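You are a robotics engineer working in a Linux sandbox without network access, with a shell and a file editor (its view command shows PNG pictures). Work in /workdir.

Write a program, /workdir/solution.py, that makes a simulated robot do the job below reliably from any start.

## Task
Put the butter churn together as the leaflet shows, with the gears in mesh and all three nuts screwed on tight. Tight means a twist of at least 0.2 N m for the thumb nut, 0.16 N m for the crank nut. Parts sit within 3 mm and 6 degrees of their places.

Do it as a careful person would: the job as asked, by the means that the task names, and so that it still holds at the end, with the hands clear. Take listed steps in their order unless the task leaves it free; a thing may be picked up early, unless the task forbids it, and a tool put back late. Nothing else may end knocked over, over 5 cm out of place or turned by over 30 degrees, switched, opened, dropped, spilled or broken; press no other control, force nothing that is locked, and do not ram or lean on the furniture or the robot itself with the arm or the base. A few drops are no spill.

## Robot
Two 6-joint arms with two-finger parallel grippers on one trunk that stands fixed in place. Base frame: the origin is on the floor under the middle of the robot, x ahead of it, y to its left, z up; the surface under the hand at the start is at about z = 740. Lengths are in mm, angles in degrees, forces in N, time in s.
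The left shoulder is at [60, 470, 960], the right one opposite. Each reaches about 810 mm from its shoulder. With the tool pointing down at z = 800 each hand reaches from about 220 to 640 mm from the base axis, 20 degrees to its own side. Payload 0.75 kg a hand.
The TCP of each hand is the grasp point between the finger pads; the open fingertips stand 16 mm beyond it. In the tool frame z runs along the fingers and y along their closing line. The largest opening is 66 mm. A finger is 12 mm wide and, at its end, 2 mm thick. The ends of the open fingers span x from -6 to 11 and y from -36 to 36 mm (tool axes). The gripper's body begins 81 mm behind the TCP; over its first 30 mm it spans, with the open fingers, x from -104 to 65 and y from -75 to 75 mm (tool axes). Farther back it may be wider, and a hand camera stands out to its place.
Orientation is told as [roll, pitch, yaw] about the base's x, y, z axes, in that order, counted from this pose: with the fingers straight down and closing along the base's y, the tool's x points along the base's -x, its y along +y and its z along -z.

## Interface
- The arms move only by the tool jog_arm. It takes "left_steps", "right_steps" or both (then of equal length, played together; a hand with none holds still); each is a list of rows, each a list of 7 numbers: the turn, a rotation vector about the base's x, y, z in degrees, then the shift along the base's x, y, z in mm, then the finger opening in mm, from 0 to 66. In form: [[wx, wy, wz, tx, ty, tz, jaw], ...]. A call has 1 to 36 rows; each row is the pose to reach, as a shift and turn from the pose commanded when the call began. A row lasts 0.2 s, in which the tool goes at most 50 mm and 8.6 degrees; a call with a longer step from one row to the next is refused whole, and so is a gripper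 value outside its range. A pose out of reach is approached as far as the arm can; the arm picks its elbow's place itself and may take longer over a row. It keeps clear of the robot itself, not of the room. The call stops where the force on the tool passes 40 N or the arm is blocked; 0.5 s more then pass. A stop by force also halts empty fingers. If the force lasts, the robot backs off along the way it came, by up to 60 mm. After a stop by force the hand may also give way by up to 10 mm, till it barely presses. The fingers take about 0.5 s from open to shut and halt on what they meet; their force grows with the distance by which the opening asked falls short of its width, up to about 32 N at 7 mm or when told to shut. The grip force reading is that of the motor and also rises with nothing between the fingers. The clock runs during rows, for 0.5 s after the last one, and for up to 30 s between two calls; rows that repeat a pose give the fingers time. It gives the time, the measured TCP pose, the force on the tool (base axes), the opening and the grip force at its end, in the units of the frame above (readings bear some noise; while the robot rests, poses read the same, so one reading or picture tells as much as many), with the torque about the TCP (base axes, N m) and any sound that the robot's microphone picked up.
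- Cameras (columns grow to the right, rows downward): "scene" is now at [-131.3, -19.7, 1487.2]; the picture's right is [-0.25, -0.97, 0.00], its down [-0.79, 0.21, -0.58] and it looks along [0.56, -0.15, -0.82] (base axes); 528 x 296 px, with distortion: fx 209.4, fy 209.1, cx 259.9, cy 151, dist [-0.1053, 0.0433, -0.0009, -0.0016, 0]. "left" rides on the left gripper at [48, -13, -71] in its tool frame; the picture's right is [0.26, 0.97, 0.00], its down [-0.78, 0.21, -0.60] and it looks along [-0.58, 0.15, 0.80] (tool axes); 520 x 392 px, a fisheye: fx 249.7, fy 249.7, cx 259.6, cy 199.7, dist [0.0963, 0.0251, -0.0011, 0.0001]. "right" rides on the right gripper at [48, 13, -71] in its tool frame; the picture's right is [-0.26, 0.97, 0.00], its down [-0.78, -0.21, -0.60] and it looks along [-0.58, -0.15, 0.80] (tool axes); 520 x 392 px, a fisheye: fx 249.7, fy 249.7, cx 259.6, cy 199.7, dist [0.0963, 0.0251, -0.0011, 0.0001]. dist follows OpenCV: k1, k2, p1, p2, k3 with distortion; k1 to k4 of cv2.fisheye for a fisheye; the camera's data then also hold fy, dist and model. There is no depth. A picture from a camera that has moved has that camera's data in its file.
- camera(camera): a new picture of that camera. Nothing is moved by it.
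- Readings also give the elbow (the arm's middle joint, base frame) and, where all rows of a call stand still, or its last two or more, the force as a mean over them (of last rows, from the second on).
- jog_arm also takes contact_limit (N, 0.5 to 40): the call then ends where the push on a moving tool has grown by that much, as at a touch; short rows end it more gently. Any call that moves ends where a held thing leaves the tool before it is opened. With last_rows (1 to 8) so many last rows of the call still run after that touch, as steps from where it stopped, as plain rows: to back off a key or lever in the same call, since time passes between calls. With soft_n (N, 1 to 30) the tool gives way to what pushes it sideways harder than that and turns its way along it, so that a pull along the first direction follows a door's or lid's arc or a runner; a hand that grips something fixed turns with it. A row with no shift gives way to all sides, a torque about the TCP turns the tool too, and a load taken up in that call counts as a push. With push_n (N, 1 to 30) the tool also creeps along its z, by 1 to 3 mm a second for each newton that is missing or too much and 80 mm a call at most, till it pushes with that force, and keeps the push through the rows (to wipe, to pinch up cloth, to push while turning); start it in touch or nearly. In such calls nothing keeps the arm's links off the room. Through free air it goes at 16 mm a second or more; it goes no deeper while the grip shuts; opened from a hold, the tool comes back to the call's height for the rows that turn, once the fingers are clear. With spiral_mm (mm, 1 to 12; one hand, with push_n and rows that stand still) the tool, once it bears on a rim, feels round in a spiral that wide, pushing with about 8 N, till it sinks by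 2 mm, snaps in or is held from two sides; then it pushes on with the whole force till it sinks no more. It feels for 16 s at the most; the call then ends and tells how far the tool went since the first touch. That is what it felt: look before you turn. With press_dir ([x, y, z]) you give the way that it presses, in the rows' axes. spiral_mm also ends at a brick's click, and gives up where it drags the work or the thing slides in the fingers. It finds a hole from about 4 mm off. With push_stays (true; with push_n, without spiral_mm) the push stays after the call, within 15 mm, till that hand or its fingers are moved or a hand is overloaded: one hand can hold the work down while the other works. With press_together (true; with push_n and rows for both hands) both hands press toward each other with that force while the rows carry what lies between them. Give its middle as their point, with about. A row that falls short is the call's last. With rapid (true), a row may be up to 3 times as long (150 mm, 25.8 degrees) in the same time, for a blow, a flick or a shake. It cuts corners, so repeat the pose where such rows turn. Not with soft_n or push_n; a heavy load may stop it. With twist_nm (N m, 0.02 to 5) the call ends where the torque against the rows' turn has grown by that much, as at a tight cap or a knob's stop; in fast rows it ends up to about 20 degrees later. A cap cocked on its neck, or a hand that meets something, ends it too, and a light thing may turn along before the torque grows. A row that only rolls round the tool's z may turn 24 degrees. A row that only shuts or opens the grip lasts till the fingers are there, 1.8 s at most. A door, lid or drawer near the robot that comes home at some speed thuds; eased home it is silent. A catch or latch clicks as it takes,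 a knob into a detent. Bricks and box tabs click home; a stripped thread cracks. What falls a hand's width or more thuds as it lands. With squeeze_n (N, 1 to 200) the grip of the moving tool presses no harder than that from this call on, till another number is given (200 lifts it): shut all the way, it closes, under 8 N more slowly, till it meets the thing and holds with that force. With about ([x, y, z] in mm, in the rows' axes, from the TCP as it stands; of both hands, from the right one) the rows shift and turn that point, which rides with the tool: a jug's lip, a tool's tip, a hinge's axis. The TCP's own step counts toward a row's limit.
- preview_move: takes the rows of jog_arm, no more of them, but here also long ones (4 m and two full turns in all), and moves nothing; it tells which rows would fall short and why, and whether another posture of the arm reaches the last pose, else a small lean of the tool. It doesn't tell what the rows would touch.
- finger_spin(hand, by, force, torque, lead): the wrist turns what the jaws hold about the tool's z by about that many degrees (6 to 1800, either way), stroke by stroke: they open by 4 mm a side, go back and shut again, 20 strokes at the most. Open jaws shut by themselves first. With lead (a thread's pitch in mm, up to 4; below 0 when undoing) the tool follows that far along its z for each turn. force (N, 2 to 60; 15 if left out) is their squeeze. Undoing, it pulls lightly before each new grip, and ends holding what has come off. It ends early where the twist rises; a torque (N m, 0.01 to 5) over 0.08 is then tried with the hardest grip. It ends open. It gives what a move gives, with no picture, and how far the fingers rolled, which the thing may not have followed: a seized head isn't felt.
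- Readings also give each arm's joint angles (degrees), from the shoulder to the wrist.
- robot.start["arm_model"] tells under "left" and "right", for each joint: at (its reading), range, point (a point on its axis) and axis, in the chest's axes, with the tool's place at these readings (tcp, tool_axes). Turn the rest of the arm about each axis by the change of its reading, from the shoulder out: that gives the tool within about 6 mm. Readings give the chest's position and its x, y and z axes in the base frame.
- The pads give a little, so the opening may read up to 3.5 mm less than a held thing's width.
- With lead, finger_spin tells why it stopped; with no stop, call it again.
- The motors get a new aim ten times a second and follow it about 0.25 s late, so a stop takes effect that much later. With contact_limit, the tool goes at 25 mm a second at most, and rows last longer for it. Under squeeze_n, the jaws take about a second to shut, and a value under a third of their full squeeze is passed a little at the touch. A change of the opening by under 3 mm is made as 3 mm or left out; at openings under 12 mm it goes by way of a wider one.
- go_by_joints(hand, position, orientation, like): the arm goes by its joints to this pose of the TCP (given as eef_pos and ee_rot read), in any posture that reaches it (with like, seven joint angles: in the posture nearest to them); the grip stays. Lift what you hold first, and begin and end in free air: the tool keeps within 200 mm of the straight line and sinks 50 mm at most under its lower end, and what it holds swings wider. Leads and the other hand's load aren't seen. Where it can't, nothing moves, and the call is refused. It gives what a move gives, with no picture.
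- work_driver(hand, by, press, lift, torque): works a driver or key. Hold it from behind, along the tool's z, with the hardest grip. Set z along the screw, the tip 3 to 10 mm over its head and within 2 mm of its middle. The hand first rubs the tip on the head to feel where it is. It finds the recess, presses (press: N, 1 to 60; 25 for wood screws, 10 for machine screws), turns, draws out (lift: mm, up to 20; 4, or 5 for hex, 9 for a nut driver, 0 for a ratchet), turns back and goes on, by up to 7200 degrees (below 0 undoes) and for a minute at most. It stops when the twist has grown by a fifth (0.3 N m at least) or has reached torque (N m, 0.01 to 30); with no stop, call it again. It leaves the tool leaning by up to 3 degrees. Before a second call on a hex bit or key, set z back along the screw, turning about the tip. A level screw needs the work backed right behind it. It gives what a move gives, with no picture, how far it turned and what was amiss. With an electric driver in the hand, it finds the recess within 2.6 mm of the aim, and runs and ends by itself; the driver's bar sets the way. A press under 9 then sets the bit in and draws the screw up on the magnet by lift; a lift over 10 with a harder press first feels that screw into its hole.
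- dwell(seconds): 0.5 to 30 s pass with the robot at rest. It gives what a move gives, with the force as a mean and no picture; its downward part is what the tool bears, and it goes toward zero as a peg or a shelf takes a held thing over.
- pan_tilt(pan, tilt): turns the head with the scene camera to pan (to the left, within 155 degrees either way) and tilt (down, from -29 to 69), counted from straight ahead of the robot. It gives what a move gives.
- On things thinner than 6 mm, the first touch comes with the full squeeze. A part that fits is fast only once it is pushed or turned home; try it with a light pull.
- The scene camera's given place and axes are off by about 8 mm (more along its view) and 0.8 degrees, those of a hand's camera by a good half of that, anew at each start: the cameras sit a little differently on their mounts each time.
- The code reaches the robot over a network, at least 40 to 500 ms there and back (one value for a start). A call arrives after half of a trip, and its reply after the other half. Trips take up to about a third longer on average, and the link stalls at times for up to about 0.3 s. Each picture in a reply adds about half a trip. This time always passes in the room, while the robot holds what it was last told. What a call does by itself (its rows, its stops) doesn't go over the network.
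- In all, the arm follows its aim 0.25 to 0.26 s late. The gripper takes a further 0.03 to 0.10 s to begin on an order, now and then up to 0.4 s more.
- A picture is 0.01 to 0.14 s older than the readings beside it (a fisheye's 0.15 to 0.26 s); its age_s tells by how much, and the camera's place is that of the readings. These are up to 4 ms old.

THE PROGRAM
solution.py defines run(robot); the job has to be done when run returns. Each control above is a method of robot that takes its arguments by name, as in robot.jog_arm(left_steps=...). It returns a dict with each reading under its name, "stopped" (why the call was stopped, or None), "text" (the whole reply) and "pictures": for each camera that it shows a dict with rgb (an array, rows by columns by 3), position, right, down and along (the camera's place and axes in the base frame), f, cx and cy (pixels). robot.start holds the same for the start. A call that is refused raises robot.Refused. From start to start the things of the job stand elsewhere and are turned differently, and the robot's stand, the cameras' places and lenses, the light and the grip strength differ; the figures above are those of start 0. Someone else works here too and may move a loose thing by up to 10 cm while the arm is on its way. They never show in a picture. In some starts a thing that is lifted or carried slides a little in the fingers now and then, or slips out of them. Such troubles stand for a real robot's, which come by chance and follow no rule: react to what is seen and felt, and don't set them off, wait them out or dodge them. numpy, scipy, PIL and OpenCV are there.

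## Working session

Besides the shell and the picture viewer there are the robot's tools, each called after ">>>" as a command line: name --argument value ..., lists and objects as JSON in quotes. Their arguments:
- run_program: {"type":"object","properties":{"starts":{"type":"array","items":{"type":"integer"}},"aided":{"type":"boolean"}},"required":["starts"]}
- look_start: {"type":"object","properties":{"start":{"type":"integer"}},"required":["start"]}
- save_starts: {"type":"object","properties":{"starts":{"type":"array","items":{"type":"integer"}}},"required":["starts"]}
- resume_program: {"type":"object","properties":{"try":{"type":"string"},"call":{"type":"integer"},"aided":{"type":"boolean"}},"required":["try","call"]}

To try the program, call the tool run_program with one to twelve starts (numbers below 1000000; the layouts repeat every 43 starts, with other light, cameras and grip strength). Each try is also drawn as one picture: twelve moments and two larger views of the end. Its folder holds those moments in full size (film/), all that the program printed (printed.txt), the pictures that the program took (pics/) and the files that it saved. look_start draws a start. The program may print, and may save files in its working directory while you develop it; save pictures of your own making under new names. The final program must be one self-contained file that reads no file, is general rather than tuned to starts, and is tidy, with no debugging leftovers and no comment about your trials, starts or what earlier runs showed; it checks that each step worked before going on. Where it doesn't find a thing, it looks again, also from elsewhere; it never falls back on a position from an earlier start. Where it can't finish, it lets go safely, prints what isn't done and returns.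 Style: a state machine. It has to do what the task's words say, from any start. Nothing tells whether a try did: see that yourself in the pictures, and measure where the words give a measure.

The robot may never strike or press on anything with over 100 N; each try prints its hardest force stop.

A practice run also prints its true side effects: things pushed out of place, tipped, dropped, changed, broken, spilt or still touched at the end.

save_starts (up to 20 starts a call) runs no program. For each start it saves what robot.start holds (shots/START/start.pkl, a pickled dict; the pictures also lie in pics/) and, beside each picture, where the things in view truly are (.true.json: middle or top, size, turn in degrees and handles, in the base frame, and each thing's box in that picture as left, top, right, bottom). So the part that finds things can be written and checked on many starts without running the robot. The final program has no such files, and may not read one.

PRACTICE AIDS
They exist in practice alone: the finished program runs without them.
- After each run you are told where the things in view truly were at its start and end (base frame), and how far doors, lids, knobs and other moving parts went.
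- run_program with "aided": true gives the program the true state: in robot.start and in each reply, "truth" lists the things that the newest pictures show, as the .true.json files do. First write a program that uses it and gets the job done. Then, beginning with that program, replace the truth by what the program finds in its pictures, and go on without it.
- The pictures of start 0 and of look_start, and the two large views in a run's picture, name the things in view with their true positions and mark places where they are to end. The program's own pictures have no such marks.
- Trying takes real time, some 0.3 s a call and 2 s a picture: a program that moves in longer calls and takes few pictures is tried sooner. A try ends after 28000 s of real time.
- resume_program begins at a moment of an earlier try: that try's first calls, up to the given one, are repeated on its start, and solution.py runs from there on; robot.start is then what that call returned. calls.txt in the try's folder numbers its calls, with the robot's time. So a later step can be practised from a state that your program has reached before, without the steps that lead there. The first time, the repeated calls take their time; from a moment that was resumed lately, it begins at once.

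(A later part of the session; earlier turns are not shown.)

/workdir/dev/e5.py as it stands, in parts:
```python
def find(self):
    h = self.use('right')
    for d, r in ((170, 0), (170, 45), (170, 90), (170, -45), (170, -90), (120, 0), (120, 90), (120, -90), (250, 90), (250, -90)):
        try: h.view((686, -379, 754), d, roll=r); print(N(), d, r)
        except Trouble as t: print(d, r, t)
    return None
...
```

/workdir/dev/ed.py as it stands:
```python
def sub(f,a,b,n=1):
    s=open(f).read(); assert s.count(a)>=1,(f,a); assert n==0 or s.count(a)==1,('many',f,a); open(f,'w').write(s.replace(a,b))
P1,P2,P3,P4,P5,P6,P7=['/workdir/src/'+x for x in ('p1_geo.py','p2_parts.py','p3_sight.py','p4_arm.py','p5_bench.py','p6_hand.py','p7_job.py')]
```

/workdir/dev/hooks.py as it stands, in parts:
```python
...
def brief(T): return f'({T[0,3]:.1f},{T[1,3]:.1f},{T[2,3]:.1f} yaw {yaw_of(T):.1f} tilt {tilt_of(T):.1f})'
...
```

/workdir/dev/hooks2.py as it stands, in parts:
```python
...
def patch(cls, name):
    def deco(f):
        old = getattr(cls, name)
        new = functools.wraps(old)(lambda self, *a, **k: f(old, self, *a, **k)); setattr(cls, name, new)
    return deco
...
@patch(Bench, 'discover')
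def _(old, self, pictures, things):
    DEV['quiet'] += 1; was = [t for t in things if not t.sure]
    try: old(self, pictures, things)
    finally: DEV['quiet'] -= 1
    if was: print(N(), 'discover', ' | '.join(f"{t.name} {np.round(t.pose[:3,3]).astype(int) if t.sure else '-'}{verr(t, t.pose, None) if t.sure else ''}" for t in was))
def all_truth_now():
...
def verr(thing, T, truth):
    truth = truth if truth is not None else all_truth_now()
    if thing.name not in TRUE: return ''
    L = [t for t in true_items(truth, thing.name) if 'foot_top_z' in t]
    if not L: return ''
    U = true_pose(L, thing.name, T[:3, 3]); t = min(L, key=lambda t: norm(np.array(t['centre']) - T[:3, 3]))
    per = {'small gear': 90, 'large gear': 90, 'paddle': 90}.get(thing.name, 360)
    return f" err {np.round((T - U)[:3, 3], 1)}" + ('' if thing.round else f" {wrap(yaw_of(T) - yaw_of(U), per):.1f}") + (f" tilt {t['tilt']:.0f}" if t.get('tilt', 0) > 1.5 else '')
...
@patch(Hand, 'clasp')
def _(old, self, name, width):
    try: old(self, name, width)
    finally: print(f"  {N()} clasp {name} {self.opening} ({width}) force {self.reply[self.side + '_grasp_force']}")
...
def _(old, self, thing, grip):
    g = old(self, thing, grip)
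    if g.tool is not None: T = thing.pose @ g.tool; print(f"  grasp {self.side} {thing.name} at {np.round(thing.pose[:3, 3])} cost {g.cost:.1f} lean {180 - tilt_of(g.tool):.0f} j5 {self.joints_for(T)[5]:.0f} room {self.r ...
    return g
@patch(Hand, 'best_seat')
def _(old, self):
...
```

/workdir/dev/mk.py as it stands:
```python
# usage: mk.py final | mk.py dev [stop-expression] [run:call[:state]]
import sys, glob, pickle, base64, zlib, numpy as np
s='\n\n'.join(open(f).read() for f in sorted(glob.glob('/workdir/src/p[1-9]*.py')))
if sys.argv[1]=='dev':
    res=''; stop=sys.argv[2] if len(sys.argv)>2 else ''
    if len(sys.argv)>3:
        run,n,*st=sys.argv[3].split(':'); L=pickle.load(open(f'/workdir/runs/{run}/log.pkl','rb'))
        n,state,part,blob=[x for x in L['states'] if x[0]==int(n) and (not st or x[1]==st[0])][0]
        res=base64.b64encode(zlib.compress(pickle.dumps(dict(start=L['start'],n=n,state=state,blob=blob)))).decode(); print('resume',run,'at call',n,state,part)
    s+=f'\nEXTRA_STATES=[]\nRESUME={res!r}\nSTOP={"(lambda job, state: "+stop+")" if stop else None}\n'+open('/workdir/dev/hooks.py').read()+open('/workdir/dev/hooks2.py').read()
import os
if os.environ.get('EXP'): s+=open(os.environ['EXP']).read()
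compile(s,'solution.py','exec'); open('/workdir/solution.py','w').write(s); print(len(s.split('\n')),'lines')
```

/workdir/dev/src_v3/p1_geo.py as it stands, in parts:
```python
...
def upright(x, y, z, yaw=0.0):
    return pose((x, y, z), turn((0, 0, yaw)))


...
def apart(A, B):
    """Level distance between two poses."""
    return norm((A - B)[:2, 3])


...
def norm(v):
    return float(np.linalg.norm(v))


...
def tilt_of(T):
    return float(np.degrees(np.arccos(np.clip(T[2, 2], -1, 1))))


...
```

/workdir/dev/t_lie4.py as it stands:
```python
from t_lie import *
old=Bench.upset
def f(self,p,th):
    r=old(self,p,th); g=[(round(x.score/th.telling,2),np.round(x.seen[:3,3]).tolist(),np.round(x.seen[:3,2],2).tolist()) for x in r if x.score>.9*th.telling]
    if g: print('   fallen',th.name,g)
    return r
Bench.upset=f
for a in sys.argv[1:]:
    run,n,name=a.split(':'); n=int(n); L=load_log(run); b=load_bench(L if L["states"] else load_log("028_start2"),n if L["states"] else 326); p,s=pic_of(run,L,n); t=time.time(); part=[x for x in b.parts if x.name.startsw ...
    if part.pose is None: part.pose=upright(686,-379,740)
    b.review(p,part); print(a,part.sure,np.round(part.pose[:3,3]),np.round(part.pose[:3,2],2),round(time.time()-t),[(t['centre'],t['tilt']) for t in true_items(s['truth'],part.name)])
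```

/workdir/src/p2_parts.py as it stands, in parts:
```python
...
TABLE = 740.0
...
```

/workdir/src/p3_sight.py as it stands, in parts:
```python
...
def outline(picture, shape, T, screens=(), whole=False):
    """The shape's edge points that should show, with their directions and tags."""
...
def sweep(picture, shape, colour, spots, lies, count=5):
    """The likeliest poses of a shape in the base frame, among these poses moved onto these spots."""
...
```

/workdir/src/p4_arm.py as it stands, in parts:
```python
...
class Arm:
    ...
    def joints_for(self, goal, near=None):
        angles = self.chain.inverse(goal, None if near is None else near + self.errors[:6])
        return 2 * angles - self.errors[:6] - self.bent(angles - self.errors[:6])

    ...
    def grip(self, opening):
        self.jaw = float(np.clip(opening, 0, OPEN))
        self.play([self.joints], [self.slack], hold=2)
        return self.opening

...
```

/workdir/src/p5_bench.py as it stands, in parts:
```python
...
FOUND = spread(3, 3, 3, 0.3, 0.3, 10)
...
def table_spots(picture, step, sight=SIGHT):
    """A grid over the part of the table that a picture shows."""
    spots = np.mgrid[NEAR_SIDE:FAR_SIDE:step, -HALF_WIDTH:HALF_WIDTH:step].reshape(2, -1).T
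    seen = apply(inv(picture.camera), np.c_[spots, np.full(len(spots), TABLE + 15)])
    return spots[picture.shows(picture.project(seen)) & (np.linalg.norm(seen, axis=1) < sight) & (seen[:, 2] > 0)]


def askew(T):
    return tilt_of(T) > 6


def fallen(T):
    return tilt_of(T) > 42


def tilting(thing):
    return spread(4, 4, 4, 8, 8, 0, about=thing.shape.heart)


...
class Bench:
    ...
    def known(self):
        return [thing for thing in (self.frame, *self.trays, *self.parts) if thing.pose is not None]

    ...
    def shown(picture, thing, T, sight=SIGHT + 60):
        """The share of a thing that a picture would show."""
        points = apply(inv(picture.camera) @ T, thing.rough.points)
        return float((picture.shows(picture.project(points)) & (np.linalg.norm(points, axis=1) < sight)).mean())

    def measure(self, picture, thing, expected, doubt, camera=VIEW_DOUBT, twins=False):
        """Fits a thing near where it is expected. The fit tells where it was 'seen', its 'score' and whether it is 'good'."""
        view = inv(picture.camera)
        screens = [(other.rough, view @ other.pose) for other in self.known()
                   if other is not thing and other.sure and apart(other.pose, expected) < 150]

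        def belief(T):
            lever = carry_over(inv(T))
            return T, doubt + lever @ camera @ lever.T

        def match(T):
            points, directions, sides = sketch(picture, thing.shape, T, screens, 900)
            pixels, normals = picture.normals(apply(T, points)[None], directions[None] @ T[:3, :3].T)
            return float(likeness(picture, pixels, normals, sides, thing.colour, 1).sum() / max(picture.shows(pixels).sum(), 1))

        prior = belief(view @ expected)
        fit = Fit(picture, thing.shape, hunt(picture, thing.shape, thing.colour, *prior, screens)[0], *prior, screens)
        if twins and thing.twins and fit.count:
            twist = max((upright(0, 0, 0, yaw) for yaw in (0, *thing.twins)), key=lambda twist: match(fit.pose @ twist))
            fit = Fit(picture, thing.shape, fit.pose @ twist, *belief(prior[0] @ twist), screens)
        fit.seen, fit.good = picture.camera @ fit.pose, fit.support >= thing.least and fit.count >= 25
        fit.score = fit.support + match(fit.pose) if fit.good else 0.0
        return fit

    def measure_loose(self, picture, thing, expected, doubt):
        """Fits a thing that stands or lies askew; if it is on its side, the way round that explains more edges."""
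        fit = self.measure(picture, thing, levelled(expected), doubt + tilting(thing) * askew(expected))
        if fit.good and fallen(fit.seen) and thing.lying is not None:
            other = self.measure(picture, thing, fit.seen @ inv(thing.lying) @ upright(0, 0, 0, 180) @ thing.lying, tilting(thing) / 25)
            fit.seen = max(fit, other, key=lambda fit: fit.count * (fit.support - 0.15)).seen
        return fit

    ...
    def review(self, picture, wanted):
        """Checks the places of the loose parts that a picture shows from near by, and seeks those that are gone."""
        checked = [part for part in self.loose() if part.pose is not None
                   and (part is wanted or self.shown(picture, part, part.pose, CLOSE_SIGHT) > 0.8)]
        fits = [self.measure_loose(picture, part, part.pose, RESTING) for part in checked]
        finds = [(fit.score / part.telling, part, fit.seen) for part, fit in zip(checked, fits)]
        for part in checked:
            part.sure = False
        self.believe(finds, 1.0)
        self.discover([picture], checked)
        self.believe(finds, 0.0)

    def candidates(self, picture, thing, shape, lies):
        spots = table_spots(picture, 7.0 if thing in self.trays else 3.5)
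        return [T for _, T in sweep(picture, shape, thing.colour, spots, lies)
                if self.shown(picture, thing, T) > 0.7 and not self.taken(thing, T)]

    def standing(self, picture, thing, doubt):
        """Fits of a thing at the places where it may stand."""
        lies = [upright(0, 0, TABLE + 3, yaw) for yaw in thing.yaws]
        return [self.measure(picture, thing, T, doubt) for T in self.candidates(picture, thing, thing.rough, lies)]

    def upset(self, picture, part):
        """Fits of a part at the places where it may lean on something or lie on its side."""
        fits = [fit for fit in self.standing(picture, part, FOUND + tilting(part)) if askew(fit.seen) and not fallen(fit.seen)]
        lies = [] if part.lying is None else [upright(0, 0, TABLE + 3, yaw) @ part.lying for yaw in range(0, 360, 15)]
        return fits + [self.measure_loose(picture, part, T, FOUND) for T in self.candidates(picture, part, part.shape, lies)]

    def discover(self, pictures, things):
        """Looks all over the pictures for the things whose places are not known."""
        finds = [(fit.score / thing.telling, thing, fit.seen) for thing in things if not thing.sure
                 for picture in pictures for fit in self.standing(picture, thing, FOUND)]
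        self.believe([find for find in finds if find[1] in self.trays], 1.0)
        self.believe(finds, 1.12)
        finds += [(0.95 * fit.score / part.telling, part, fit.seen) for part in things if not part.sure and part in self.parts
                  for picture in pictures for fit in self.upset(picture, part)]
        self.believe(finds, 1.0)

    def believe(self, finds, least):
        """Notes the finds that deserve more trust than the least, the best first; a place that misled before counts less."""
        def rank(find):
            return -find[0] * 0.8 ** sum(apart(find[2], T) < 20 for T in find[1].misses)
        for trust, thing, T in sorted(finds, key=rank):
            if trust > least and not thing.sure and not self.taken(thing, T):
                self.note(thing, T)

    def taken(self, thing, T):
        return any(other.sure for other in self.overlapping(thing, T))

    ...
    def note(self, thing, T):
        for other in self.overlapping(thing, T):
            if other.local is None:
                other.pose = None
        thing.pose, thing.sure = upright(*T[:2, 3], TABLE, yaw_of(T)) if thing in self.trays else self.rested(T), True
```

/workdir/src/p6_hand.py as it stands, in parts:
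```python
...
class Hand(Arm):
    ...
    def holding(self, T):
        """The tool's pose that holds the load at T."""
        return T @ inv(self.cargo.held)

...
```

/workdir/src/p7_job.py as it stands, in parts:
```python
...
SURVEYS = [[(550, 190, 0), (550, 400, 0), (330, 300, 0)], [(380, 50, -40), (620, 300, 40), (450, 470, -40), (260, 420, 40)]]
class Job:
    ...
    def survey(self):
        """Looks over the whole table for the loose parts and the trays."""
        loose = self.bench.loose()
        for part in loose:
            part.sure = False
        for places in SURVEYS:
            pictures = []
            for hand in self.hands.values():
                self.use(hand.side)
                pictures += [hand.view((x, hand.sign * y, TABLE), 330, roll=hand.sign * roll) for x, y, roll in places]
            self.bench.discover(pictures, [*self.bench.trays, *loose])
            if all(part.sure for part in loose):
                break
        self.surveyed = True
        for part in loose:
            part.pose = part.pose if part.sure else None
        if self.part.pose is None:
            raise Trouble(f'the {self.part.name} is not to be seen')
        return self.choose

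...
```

```bash
cd /workdir/dev; cat > x12.py <<'E'
from ed import *
s=open(P5).read(); i=s.index("        self.believe(finds, 1.0)\n        self.discover([picture], checked)"); j=s.index("    def taken(")
s=s[:i]+'''        self.believe(finds, 1.0)
        self.discover([picture], checked, [wanted])
        self.believe(finds, 0.45)

    def candidates(self, picture, thing, shape, lies, near=None):
        """Poses at which a picture may show a thing."""
        spots = table_spots(picture, 7.0 if thing in self.trays else 3.5)
        if near is not None:
            spots = spots[np.linalg.norm(spots - near[:2, 3], axis=1) < 130]
        poses = [T for _, T in sweep(picture, shape, thing.colour, spots, [upright(0, 0, TABLE + 3) @ lie for lie in lies])]
        return [T for T in poses if self.shown(picture, thing, T) > 0.7 and not self.taken(thing, T)]

    def standing(self, picture, thing, doubt=FOUND, near=None):
        """Fits of a thing at the places where it may stand."""
        lies = [upright(0, 0, 0, yaw) for yaw in thing.yaws]
        return [self.measure(picture, thing, T, doubt) for T in self.candidates(picture, thing, thing.rough, lies, near)]

    def upset(self, picture, part):
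        """Fits of a part at the places where it may lean on something or lie on its side."""
        fits = [fit for fit in self.standing(picture, part, FOUND + tilting(part), part.pose) if not fallen(fit.seen)]
        lies = [] if part.lying is None else [upright(0, 0, 0, yaw) @ part.lying for yaw in range(0, 360, 15)]
        fits += [self.measure_loose(picture, part, T, FOUND) for T in self.candidates(picture, part, part.shape, lies, part.pose)]
        return [fit for fit in fits if askew(fit.seen) and fit.support > part.least + 0.1]

    def discover(self, pictures, things, perhaps_upset=()):
        """Looks all over the pictures for the things whose places are not known."""
        def search(things, fits):
            return [(fit.score / thing.telling * min(fit.share / 0.7, 1) * (1.1 if fallen(fit.seen) else 1), thing, fit.seen)
                    for thing in things if not thing.sure for picture in pictures for fit in fits(picture, thing)]
        finds = search(things, self.standing)
        self.believe([find for find in finds if find[1] in self.trays], 1.0)
        self.believe(finds, 1.12)
        self.believe(finds + search(perhaps_upset, self.upset), 1.0)

    def believe(self, finds, least):
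        """Notes the finds that deserve more trust than the least, the best first; a place that misled before counts less."""
        finds = [(trust * 0.8 ** sum(apart(T, U) < 20 for U in thing.misses), thing, T) for trust, thing, T in finds]
        for trust, thing, T in sorted(finds, key=lambda find: -find[0]):
            if trust > least and not thing.sure and not self.taken(thing, T):
                self.note(thing, T)

'''+s[j:]
open(P5,'w').write(s)
sub(P5,'''        fit.score = fit.support + match(fit.pose) if fit.good else 0.0
''','''        fit.score = fit.support + match(fit.pose) if fit.good else 0.0
        fit.share = fit.count / np.clip(len(outline(picture, thing.shape, fit.pose, whole=True)[0]), 1, 900)
''')
sub(P5,'''The fit tells where it was 'seen', its 'score' and whether it is 'good'."""''','''

        The fit tells where it was 'seen', what 'share' of it showed, its 'score' and whether it is 'good'.
        """''')
sub(P5,'where it is expected. \n','where it is expected.\n')
sub(P7,'''        for places in SURVEYS:
            pictures = []
''','''        pictures = []
        for places in SURVEYS:
''')
sub(P7,"self.bench.discover(pictures, [*self.bench.trays, *loose])","self.bench.discover(pictures, [*self.bench.trays, *loose], loose if places is SURVEYS[-1] else ())")
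sub('hooks2.py',"def _(old, self, pictures, things):","def _(old, self, pictures, things, *more):")
sub('hooks2.py',"try: old(self, pictures, things)","try: old(self, pictures, things, *more)")
sub('hooks2.py',"{verr(t, t.pose, None) if t.sure else ''}","{f' t{tilt_of(t.pose):.0f}' if t.sure and askew(t.pose) else ''}{verr(t, t.pose, None) if t.sure else ''}")
sub('hooks2.py',"def _(old, self, name, width):\n    try: old(self, name, width)","def _(old, self, name, width, *a):\n    try: old(self, name, width, *a)")
sub('hooks2.py',"@patch(Hand, 'best_seat')","""@patch(Hand, 'free_spot')
def _(old, self, *a):
    t = time.process_time(); T = old(self, *a); U = self.holding(T); print(f"  spot {brief(T)} tool lean {180 - tilt_of(U):.0f} joints {np.round(self.joints_for(U))} {time.process_time() - t:.0f}s"); return T
@patch(Hand, 'best_seat')""")
sub('hooks2.py',"j5 {self.joints_for(T)[5]:.0f}","tip {g.grip.tip} open {g.grip.opening} world {180 - tilt_of(T):.0f} j {np.round(self.joints_for(T)[3:])}")
E
python3 x12.py; python3 t_lie4.py 028_start2:{328,330,332}:second 032_start2:{328,338}:second 028_start7:205:lid | cut -c1-250 | sed 's/, (\[299.*//' | grep -v fallen; python3 mk.py dev "job.bench.parts[5].done or job.setbacks[job.part]>=4" 028_start2:324:aim
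```

```text
028_start2:328:second True [ 678. -377.  752.] [ 0.99 -0.15  0.01] 2 [([679.0, -383.0, 754.0], 90)
028_start2:330:second True [ 678. -380.  754.] [ 0.99 -0.11  0.02] 2 [([679.0, -383.0, 754.0], 90)
028_start2:332:second True [ 678. -377.  751.] [ 0.99 -0.16 -0.01] 2 [([679.0, -383.0, 754.0], 90)
032_start2:328:second True [ 678. -377.  753.] [ 0.99 -0.13  0.02] 2 [([679.0, -383.0, 754.0], 90)
032_start2:338:second True [ 696. -379.  754.] [-0.99  0.14 -0.04] 1 [([679.0, -383.0, 754.0], 90)
028_start7:205:lid True [507. 230. 754.] [-0.22  0.    0.98] 1 [([506.0, 231.0, 762.0], 13)]
resume 028_start2 at call 324 aim second thumb nut
2240 lines
```

>>> resume_program --try "028_start2" --call 324 --aided true

```text
start 2: the program ran to its end; ended at 996 s after 158 calls; force stops 0; side effects: none; picture: runs/033_start2/film.png
truly, at the start (base frame, mm): churn frame middle [523.0, 40.0, 814.0], turned -90.0 degrees; churn jar middle [591.0, 201.0, 796.0], turned -90.0 degrees; churn paddle middle [589.0, 448.0, 817.0], turned -90.0 degrees; churn lid middle [589.0, 334.0, 759.0], turned -90.0 degrees; churn bridge middle [578.0, -180.0, 768.0], turned -90.0 degrees; small gear middle [538.0, -112.0, 754.0], turned -90.0 degrees; large gear middle [456.0, -128.0, 760.0], turned -90.0 degrees; crank middle [421.0, -377.0, 757.0], turned 158.0 degrees; thumb nut middle [679.0, -383.0, 754.0], turned -98.0 degrees; thumb nut middle [505.0, -310.0, 753.0], turned -2.0 degrees; crank nut middle [498.0, -230.0, 755.0], turned -90.0 degrees; coffee jug middle [627.0, 700.0, 975.0], turned 0.0 degrees; tablet dish middle [490.0, 895.0, 910.0], turned 180.0 degrees; enamel tray middle [517.0, -210.0, 747.0], turned -90.0 degrees; radio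 volume knob middle [749.0, 688.0, 956.0], turned to 0.0 degrees (shut 0.0, open 270.0); radio tuning knob middle [749.0, 641.0, 956.0], turned to 0.0 degrees (shut 0.0, open 270.0)
truly, at the end (base frame, mm): churn frame middle [288.0, -45.0, 814.0], turned -99.0 degrees; churn jar middle [288.0, -44.0, 802.0], turned -140.0 degrees; churn paddle middle [288.0, -45.0, 829.0], turned -145.0 degrees; churn lid middle [288.0, -44.0, 859.0], turned -137.0 degrees; churn bridge middle [278.0, -42.0, 895.0], turned -100.0 degrees; small gear middle [538.0, -112.0, 754.0], turned -90.0 degrees; large gear middle [456.0, -128.0, 760.0], turned -90.0 degrees; crank middle [421.0, -377.0, 757.0], turned 158.0 degrees; thumb nut middle [319.0, 15.0, 888.0], turned 121.0 degrees; thumb nut middle [299.0, -111.0, 888.0], turned -159.0 degrees; crank nut middle [498.0, -230.0, 755.0], turned -90.0 degrees; enamel tray middle [517.0, -210.0, 747.0], turned -90.0 degrees; enamel tray middle [588.0, 320.0, 750.0], turned -90.0 degrees; coffee jug middle [627.0, 700.0, 975.0], turned 0.0 degrees; butter churn leaflet middle [748.0, 40.0, 873.0], turned -90.0 degrees
truly, parts that move: radio volume knob turns from 0 (shut) to 270 (open) degrees: 0 at the start, 0 to 0 on the way, 0 at the end; radio tuning knob turns from 0 (shut) to 270 (open) degrees: 0 at the start, 0 to 0 on the way, 0 at the end
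 calls 482 real 243
```

```bash
cd /workdir/dev; grep -v "see \(large\|small\|crank\|frame\|bridge\)\| roll " ../runs/033_start2/out.txt | sed 's/second thumb nut/n2/g' | cut -c1-150 | awk '!(/see n2\*/ && seen[$1]++)' | head -90
```

```text
== 324 aim n2 t=658.0 real=0
  326 see stud end 0.78/49/1.98 by [-0.7 -0.5 -0.  -0.   0.  -0. ]
== 326 find n2 t=663.4 real=3
  328 see n2 0.49/181/0.00 BAD by [-3.2 -1.9 -1.4  0.1  0.1  0.6] err [ 8.   4.5 -0.4] tilt 90
328 discover n2 [ 678 -377  753] t89 err [-1.   5.8 13.8] tilt 90
== 328 pick n2 t=669.5 real=8
  grasp right n2 at [ 678. -377.  753.] cost 15.5 lean 104 tip 4.5 open 44 world 21 j [18. 52.  6.] room 18.4 stretch 566
  330 see n2 0.66/249/1.96 by [ 2.7 -1.5  1.4 -2.  -2.6 -0. ] err [ 0.6  6.4 10.8] tilt 90
  330 see n2 0.79/192/2.24 by [-0.7  0.8  1.6 -2.2 -1.8 -0. ] err [18.7  3.7 13.3] tilt 90
  332 see n2 0.61/262/1.89 by [-1.5  1.3 -1.3  2.9  9.2 -0. ] err [-0.8  6.4 12.7] tilt 90
  332 see n2 0.82/176/2.39 by [-0.5  1.6  0.7  4.9  0.9  0. ] err [18.5  4.4 12.9] tilt 90
  338 settle 5  [ 0.3 -0.7 -1.1 -0.2  0.3  0. ]
  340 clasp n2 26.9 (26.5) force 32.3
  342 see n2* 0.51/187/0.00 BAD by [-0.4  0.5 -2.7 -2.8 -4.8  0. ] err [-3.6  6.4 13.9] tilt 91
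== 342 put_on n2 t=693.2 real=19
  seat None held [ -7.7   0.   -7.9  27.  101.7  20.9]
== 342 set_aside n2 t=693.2 real=19
  spot (476.2,-293.6,759.7 yaw -30.0 tilt 90.0) tool lean 14 joints [ 27.  36.  96. -16.  50. 101.] 20s
  344 see n2* 0.59/197/1.82 by [-0.7 -0.1 -2.1 -1.4  1.1 -0.3] err [ 1.  12.3 16.1] tilt 85
  346 dip [ 0.   0.  -9.1] gap  F [ 0. -0.  4.] []
  347 dip [ 0  0 -3] gap  F [-1. -0.  8.] []
== 350 aim n2 t=730.0 real=58
  352 see stud end 0.76/49/1.96 by [-0.6 -0.1  0.1  0.  -0.  -0. ]
== 352 find n2 t=735.6 real=61
  354 see n2 0.81/251/2.06 by [-5.1 -8.4  4.2  1.7 -2.6 -0. ] err [ 2.   9.4 18.2] tilt 90
  354 see n2 0.55/215/1.25 by [ 0.  -0.  -0.3 -0.  -1.  -0. ] err [11.7 -8.5 18.8] tilt 90
== 354 pick n2 t=740.5 real=63
  grasp right n2 at [ 473. -300.  759.] cost 9.7 lean 56 tip 4.5 open 44 world 35 j [30. 83. 65.] room 9.1 stretch 519
  356 see n2 0.85/210/2.16 by [ 0.7  0.1 -0.5  2.2  0.6 -0. ] err [ 2.1 10.  17.7] tilt 90
  356 see n2 0.57/250/1.38 by [ 0.4 -0.3 -0.2 -0.1  0.1  0. ] err [11.1 -8.1 17.3] tilt 90
  358 see n2 0.82/208/2.05 by [-0.7  0.5  0.1  0.2  0.5 -0. ] err [ 2.2 10.  18.6] tilt 90
  358 see n2 0.57/248/1.33 by [ 0.6 -0.5 -0.2 -0.3  0.1  0. ] err [11.1 -8.1 17.6] tilt 90
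  364 clasp n2 26.9 (26.5) force 33.1
  366 see n2* 0.81/144/2.51 by [ 1.9 -1.2 -0.9  1.8  1.2 -0.2] err [ 2.6 10.5 15.7] tilt 90
== 366 put_on n2 t=761.2 real=75
  seat None held [-10.6   0.6 -19.   23.7  55.   41.1]
== 366 set_aside n2 t=761.2 real=75
  spot (460.0,-280.0,748.0 yaw 30.0 tilt 8.0) tool lean 50 joints [ 42.  34. 123. -96.  44. 149.] 15s
  368 see n2* 0.82/145/2.54 by [ 0.2 -1.1  0.  -0.4  0.6  0.2] err [ 3.8  5.9 -0.8] tilt 5
  370 dip [  0.    0.  -10.5] gap  F [-3. -3.  3.] []
  371 dip [ 0  0 -3] gap  F [-2. -2.  5.] []
  372 dip [ 0  0 -3] gap  F [-2. -2.  7.] []
== 375 aim n2 t=797.1 real=107
  377 see stud end 0.88/49/2.02 by [ 0.2 -0.6  0.1  0.  -0.  -0. ]
== 377 find n2 t=802.2 real=109
  379 see n2 0.91/184/2.71 by [ 0.4 -3.9 -2.   0.   0.   0.2] err [ 5.9  2.1 -2. ]
== 379 pick n2 t=806.8 real=112
  grasp right n2 at [ 467. -278.  746.] cost 0.0 lean 0 tip 4.5 open 44 world 0 j [ 3. 50. -0.] room 18.9 stretch 450
  381 see n2 0.89/182/2.71 by [-0.3  1.2 -1.   0.1 -0.   0.2] err [ 5.   2.9 -1. ]
  383 see n2 0.78/179/2.53 by [ 0.3  0.1 -0.8  0.1 -0.   0. ] err [ 5.2  3.2 -1.7]
  388 settle 4  [-0.5  0.  -0.3  0.1  0.  -0.1]
  390 clasp n2 26.7 (26.5) force 32.4
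  392 see n2* 0.70/112/2.30 by [-0.  -0.  -0.2  0.3  1.1  0. ] err [ 5.5  4.4 -2.3]
== 392 put_on n2 t=824.7 real=121
  seat (20.7,63.8,140.7 yaw -170.4 tilt 0.0) held [ -0.5   0.  -21.5   0.5   1.1   9.4]
  396 see n2* 0.80/112/2.19 by [ 0.1  0.   0.1  0.1 -0.5 -0. ] err [ 1.   2.8 -0. ] tilt 2
  399 see n2* 0.84/111/2.24 by [-0.   0.1  0.2  0.2 -0.3 -0. ] err [1.5 2.8 0.6]
  403 see n2* 0.87/111/2.25 by [ 0.   0.   0.1  0.2 -0.3 -0. ] err [ 1.1  2.3 -0.3]
  404 dip [ -0.9  -0.6 -11.7] gap [ 0.  -1.  -7.1  0.3 -0.6 -0.2] F [ 1. -0.  6.] []
  405 see n2* 0.81/111/2.20 by [-0.2  0.1  0.3  0.1  0.5 -0. ] err [ 1.3  2.7 -0.2]
  407 see n2* 0.83/109/2.09 by [ 0.3  0.   0.8  0.2  0.1 -0. ] err [ 1.1  3.  -0.3]
== 407 screw n2 t=856.1 real=145
  411 clasp n2 26.9 (26.5) force 33.4
  419 settle 4  [-0.4  0.   0.   0.3 -1.1 -0. ]
  420 clasp n2 26.9 (26.5) force 33.0
  428 settle 4  [-0.3 -0.4 -2.   0.3 -1.3 -0.1]
  429 clasp n2 26.9 (26.5) force 32.9
  437 settle 4  [ 0.1 -0.  -0.9 -0.2 -0.3  0.3]
  438 clasp n2 26.9 (26.5) force 32.6
  444 clasp n2 26.7 (26.5) force 32.7
  449 clasp n2 26.4 (26.5) force 32.9
  457 settle 4  [-0.2 -0.2 -0.9  0.7 -0.5 -0.1]
  458 clasp n2 26.9 (26.5) force 32.8
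  478 wrench 0.36 idle -0.10 from 1985 to 2056 open 26.4: 6 12 10 12 16 21 18 22 20 27 28 28 18 10 13 26 35 38 40 47
== 481 inspect n2 t=995.2 real=242
  482 see n2 0.88/174/2.44 by [-0.8 -1.1 -1.9  0.2  0.5  0. ] err [ 1.8  2.7 -1.5]
== 482 aim small gear t=995.2 real=243
```

```bash
cd /workdir; ls; wc -l src/*; ls runs | tail -20
```

```text
dev
pics
runs
shots
solution.py
src
start0
tools
   271 src/p1_geo.py
   250 src/p2_parts.py
   259 src/p3_sight.py
   328 src/p4_arm.py
   245 src/p5_bench.py
   405 src/p6_hand.py
   301 src/p7_job.py
  2059 total
028_start6
028_start7
028_start8
028_start9
029_start4
030_start8
031_start13
031_start14
031_start15
031_start16
031_start17
031_start18
031_start19
031_start43
031_start44
031_start46
031_start49
031_start53
032_start2
033_start2
```

```bash
cd /workdir; cat src/p7_job.py
```

```text
# ---------------------------------------------------------------- the job

PATIENCE = 6
FRAME_VIEWS = [(317, 0, 0, 5.0), (283, 30, 0, 2.0), (254, 5, 55, 1.5), (254, 5, -55, 1.5)]
SURVEYS = [[(550, 190, 0), (550, 400, 0), (330, 300, 0)], [(380, 50, -40), (620, 300, 40), (450, 470, -40), (260, 420, 40)]]


class Job:
    """The state machine: each state is a method that gives the next one."""

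    def __init__(self, robot):
        self.robot, self.bench = robot, Bench()
        self.hands = {side: Hand(robot, side, self.bench) for side in ('left', 'right')}
        self.hand, self.part = None, None
        self.sightings, self.marks, self.setbacks = [], [], Counter()
        self.surveyed = False

    def run(self):
        state = self.start
        while state is not None:
            try:
                state = state()
            except (Trouble, self.robot.Refused) as trouble:
                print(f'{state.__name__}: {trouble}')
                self.setbacks[self.part] += 1
                if state == self.give_up:
                    state = self.let_go
                elif state == self.let_go:
                    state = self.report
                else:
                    state = self.recover if self.setbacks[self.part] <= PATIENCE else self.give_up

    def park(self, but=None):
        for hand in self.hands.values():
            if hand.side != but:
                hand.park()

    def use(self, side):
        """Makes one hand the working one, with the other out of its way."""
        self.park(but=side)
        self.hand = self.hands[side]
        return self.hand

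    def drawn_in(self):
        frame = self.bench.frame
        return apart(frame.pose, self.bench.lane()[-1]) < 25 or any(part.local is not None for part in self.bench.parts)

    def frame_from_above(self):
        """The frame's pose as the head's camera shows it."""
        frame = self.bench.frame
        for pan, tilt in ((0, 48), (25, 55), (-25, 55)):
            self.robot.pan_tilt(pan=pan, tilt=tilt)
            picture = Picture(self.robot.camera(camera='scene')['pictures']['scene'])
            picture.camera = picture.told
            spots = table_spots(picture, 7.0, 1200)
            spots = spots[np.abs(spots[:, 1] - 12 * pan) < 300]
            for merit, T in sweep(picture, frame.shape, green, spots, [upright(0, 0, TABLE, yaw) for yaw in frame.yaws], 1):
                if merit > 0.45:
                    return T
        raise Trouble('the frame is not to be seen')

    def study_frame(self, hand, sightings, marks):
        """Looks at the frame from several sides, and after each picture works out the arms' errors anew."""
        frame, count = self.bench.frame, 0
        for distance, lean, roll, _ in FRAME_VIEWS:
            picture = hand.view(apply(frame.pose, (0, 0, 50)), distance, lean, roll, gauge=True)
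            doubt = FRAME_VIEWS[count][3]
            fit = self.bench.measure(picture, frame, frame.pose, spread(8, 8, 0.3, 0.2, 0.2, 5),
                                     spread(*[3 * doubt] * 3, *[doubt] * 3), twins=not sightings)
            if fit.support > 0.5:
                count += 1
                sightings.append((hand, picture.joints, fit, len(marks) - 1))
                marks[-1][2] = yaw_of(fit.seen)
                marks[:] = calibrate(list(self.hands.values()), sightings, marks)
                self.bench.move_churn(upright(*marks[-1][:2], TABLE, marks[-1][2]))
        return count

    def move_together(self, goals):
        count = int(max(apart(hand.pose, goal) for hand, goal in goals.items()) / 10) + 2
        aims = {hand: [hand.aim(*row) for row in zip(*hand.course([hand.pose, goal], eased(count)))] for hand, goal in goals.items()}
        reply = self.robot.jog_arm(**{hand.side + '_steps': hand.rows_for(rows) for hand, rows in aims.items()})
        for hand, rows in aims.items():
            hand.account(reply, rows[-1])
        if reply['stopped']:
            raise Trouble(f'the frame does not come along: {reply["stopped"]}')

    def behold(self, part, height=0.0):
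        """Makes sure by sight that a part is on the churn, so high above its seat."""
        hand, bench = self.use(part.side), self.bench
        for roll in (None, 40, -40):
            picture = hand.snap() if roll is None else hand.view(apply(part.pose, part.shape.heart), 170, roll=roll)
            hand.see_churn(picture, part.seat.guide)
            fit = bench.measure(picture, part, raised(part.pose, height), spread(2, 2, 3, 1.5, 1.5, 3))
            error = apply(inv(bench.frame.pose), fit.seen[:3, 3]) - part.place
            if fit.good and norm(error[:2]) < 5 and abs(error[2] - height) < 4:
                return bench.mount(part, fit.seen)
        part.local, part.pose, part.sure = None, fit.seen, fit.good
        raise Trouble(f'the {part.name} does not sit in its place')

    # -- states

    def start(self):
        self.park()
        return self.choose

    def choose(self):
        bench = self.bench
        self.part = next((part for part in bench.parts if not part.done), None)
        if self.part is None:
            return self.finish
        if not bench.frame.sure:
            return self.locate
        if not self.surveyed or self.part.pose is None:
            return self.survey
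        if not self.drawn_in():
            lane = bench.lane()
            self.part = next((part for part in bench.loose() if part.pose is not None and bench.hinders(part, part.pose, lane)), None)
            return self.draw_in if self.part is None else self.find
        if self.part.local is not None:
            return self.resume if self.part.thread else self.inspect
        return self.aim

    def locate(self):
        """Finds the frame, and by it the arms' own errors."""
        self.park()
        first = self.frame_from_above()
        self.bench.move_churn(first)
        sightings, marks = list(self.sightings), [*self.marks, np.r_[first[:2, 3], yaw_of(first)]]
        counts = []
        for hand in self.hands.values():
            counts.append(self.study_frame(hand, sightings, marks))
            hand.park()
        if min(counts) < 2 or apart(self.frame_from_above(), first) > 15:
            calibrate(list(self.hands.values()), self.sightings, self.marks)
            raise Trouble('the frame was not seen in one place throughout')
        self.sightings, self.marks, self.bench.frame.sure = sightings, marks, True
        return self.choose

    def survey(self):
        """Looks over the whole table for the loose parts and the trays."""
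        loose = self.bench.loose()
        for part in loose:
            part.sure = False
        pictures = []
        for places in SURVEYS:
            for hand in self.hands.values():
                self.use(hand.side)
                pictures += [hand.view((x, hand.sign * y, TABLE), 330, roll=hand.sign * roll) for x, y, roll in places]
            self.bench.discover(pictures, [*self.bench.trays, *loose], loose if places is SURVEYS[-1] else ())
            if all(part.sure for part in loose):
                break
        self.surveyed = True
        for part in loose:
            part.pose = part.pose if part.sure else None
        if self.part.pose is None:
            raise Trouble(f'the {self.part.name} is not to be seen')
        return self.choose

    def draw_in(self):
        """Slides the frame by its posts to where both hands reach it from above."""
        frame, lane = self.bench.frame, self.bench.lane()
        posts = sorted((POST, POST * (1, -1)), key=lambda post: -apply(frame.pose, (*post, 0))[1])
        for hand, post in zip(self.hands.values(), posts):
            grasp = hand.best_grasp(frame, Grip(post, 75, POST_TOP, 46, 11.0, 32))
            if grasp.tool is None:
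                raise Trouble(f'the {hand.side} hand cannot reach the frame')
            hand.reach_for(grasp)
        frame.sure = False
        for hand in self.hands.values():
            hand.clasp('post', 11.0)
        holds = {hand: inv(upright(*frame.pose[:2, 3], TABLE, yaw_of(frame.pose))) @ hand.pose for hand in self.hands.values()}
        for T in lane:
            self.move_together({hand: shifted(T, (-6, 0, 0)) @ hold for hand, hold in holds.items()})
            self.bench.move_churn(T)
        for hand in self.hands.values():
            hand.grip(46)
        for hand in self.hands.values():
            hand.release(46)
        return self.choose

    def aim(self):
        """Sees, with an empty hand, just how the things sit that the next part has to fit."""
        bench, part, seat = self.bench, self.part, self.part.seat
        names = [seat.guide, seat.on] + ['small gear'] * (part.name == 'large gear')
        mates = [bench.named[name] for name in dict.fromkeys(names) if name != 'frame']
        if mates:
            hand = self.use(part.side)
            picture = hand.view(apply(bench.frame.pose, (*part.place[:2], STUD_TOP)), 140)
            if not hand.see_churn(picture, 'frame') and not hand.see_churn(picture, seat.guide):
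                bench.frame.sure = False
                raise Trouble('the churn is not where it was')
            for mate in mates:
                bench.remount(picture, mate, seat.guide)
            if part.thread and seat.on == 'bridge':
                bench.find_stud(picture, part)
        return self.find

    def find(self):
        """Looks at the part and its neighbours from above, and round about if it is gone."""
        part = self.part
        hand = self.use(part.side)
        for distance, roll in ((250, 0), (330, 50), (330, -50)):
            if part.pose is not None:
                place = apply(part.pose, part.shape.heart)
            self.bench.review(hand.view(place, distance, roll=roll), part)
            if part.sure:
                return self.pick
        part.pose = None
        raise Trouble(f'the {part.name} is gone from its place')

    def pick(self):
        part = self.part
        for side in sorted(self.hands, key=lambda side: side != part.side):
            grasp = self.hands[side].best_grasp(part, part.grip)
            if grasp.tool is not None:
                part.misses.append(part.pose)
                self.use(side).pick_up(grasp)
                part.misses.pop()
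                return self.put_on if self.drawn_in() else self.set_aside
        raise Trouble(f'no hand can take the {part.name} where it is')

    def set_aside(self):
        """Puts the part down where it is in nobody's way and easy to take."""
        self.hand.set_down(self.hand.free_spot(self.hands[self.part.side], self.bench.lane()))
        return self.choose

    def put_on(self):
        hand, part = self.hand, self.part
        seat = hand.best_seat() if hand.side == part.side else None
        if seat is None:
            self.setbacks[part] += 0.5
            return self.set_aside
        hand.hover(seat)
        if part.thread:
            hand.start_thread(seat)
            return self.screw
        hand.lower(seat)
        hand.release(part.grip.opening - 2)
        self.bench.mount(part, part.pose)
        return self.inspect

    def resume(self):
        """Brings the fingers back around a nut that is on its stud."""
        hand, nut = self.use(self.part.side), self.part
        if not hand.see_churn(hand.view(apply(nut.pose, nut.shape.heart), 140), nut.seat.guide):
            self.bench.frame.sure = False
            raise Trouble('the churn is not where it was')
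        self.behold(nut, nut.still_to_go)
        hand.jaw = nut.grip.opening - 4
        hand.go(hand.around(nut, 30))
        hand.travel(hand.around(nut, 3), 10)
        return self.screw

    def screw(self):
        self.hand.tighten(self.part)
        return self.inspect

    def inspect(self):
        """Checks that the part sits in its place."""
        self.behold(self.part)
        self.part.done = True
        return self.choose

    def recover(self):
        """Gets both hands into free air after a setback."""
        for hand in self.hands.values():
            hand.sure = False
            if hand.dropped:
                part, hand.cargo = hand.cargo, None
                part.pose, part.held, part.sure = upright(*apply(hand.pose, part.held[:3, 3])[:2], TABLE), None, False
            if hand.cargo is None and hand.jaw == 0:
                hand.release(min(hand.opening + 20, OPEN))
            clear = hand.cleared(raised(hand.pose, 10))
            hand.slide(clear)
        if self.hand is not None and self.hand.cargo is not None:
            return self.put_on if self.bench.frame.sure and self.drawn_in() and self.setbacks[self.part] % 2 else self.set_aside
        return self.choose

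    def give_up(self):
        if self.hand is not None and self.hand.cargo is not None and not self.hand.dropped:
            self.hand.slide(self.hand.cleared(self.hand.pose))
            self.set_aside()
        return self.let_go

    def let_go(self):
        for hand in self.hands.values():
            if hand.jaw == 0:
                hand.release(min(hand.opening + 20, OPEN))
        return self.finish()

    def finish(self):
        self.park()
        return self.report

    def report(self):
        missing = [part.name for part in self.bench.parts if not part.done]
        print('Not in place: ' + ', '.join(missing) + '.' if missing else 'The churn is put together.')


def run(robot):
    Job(robot).run()
```

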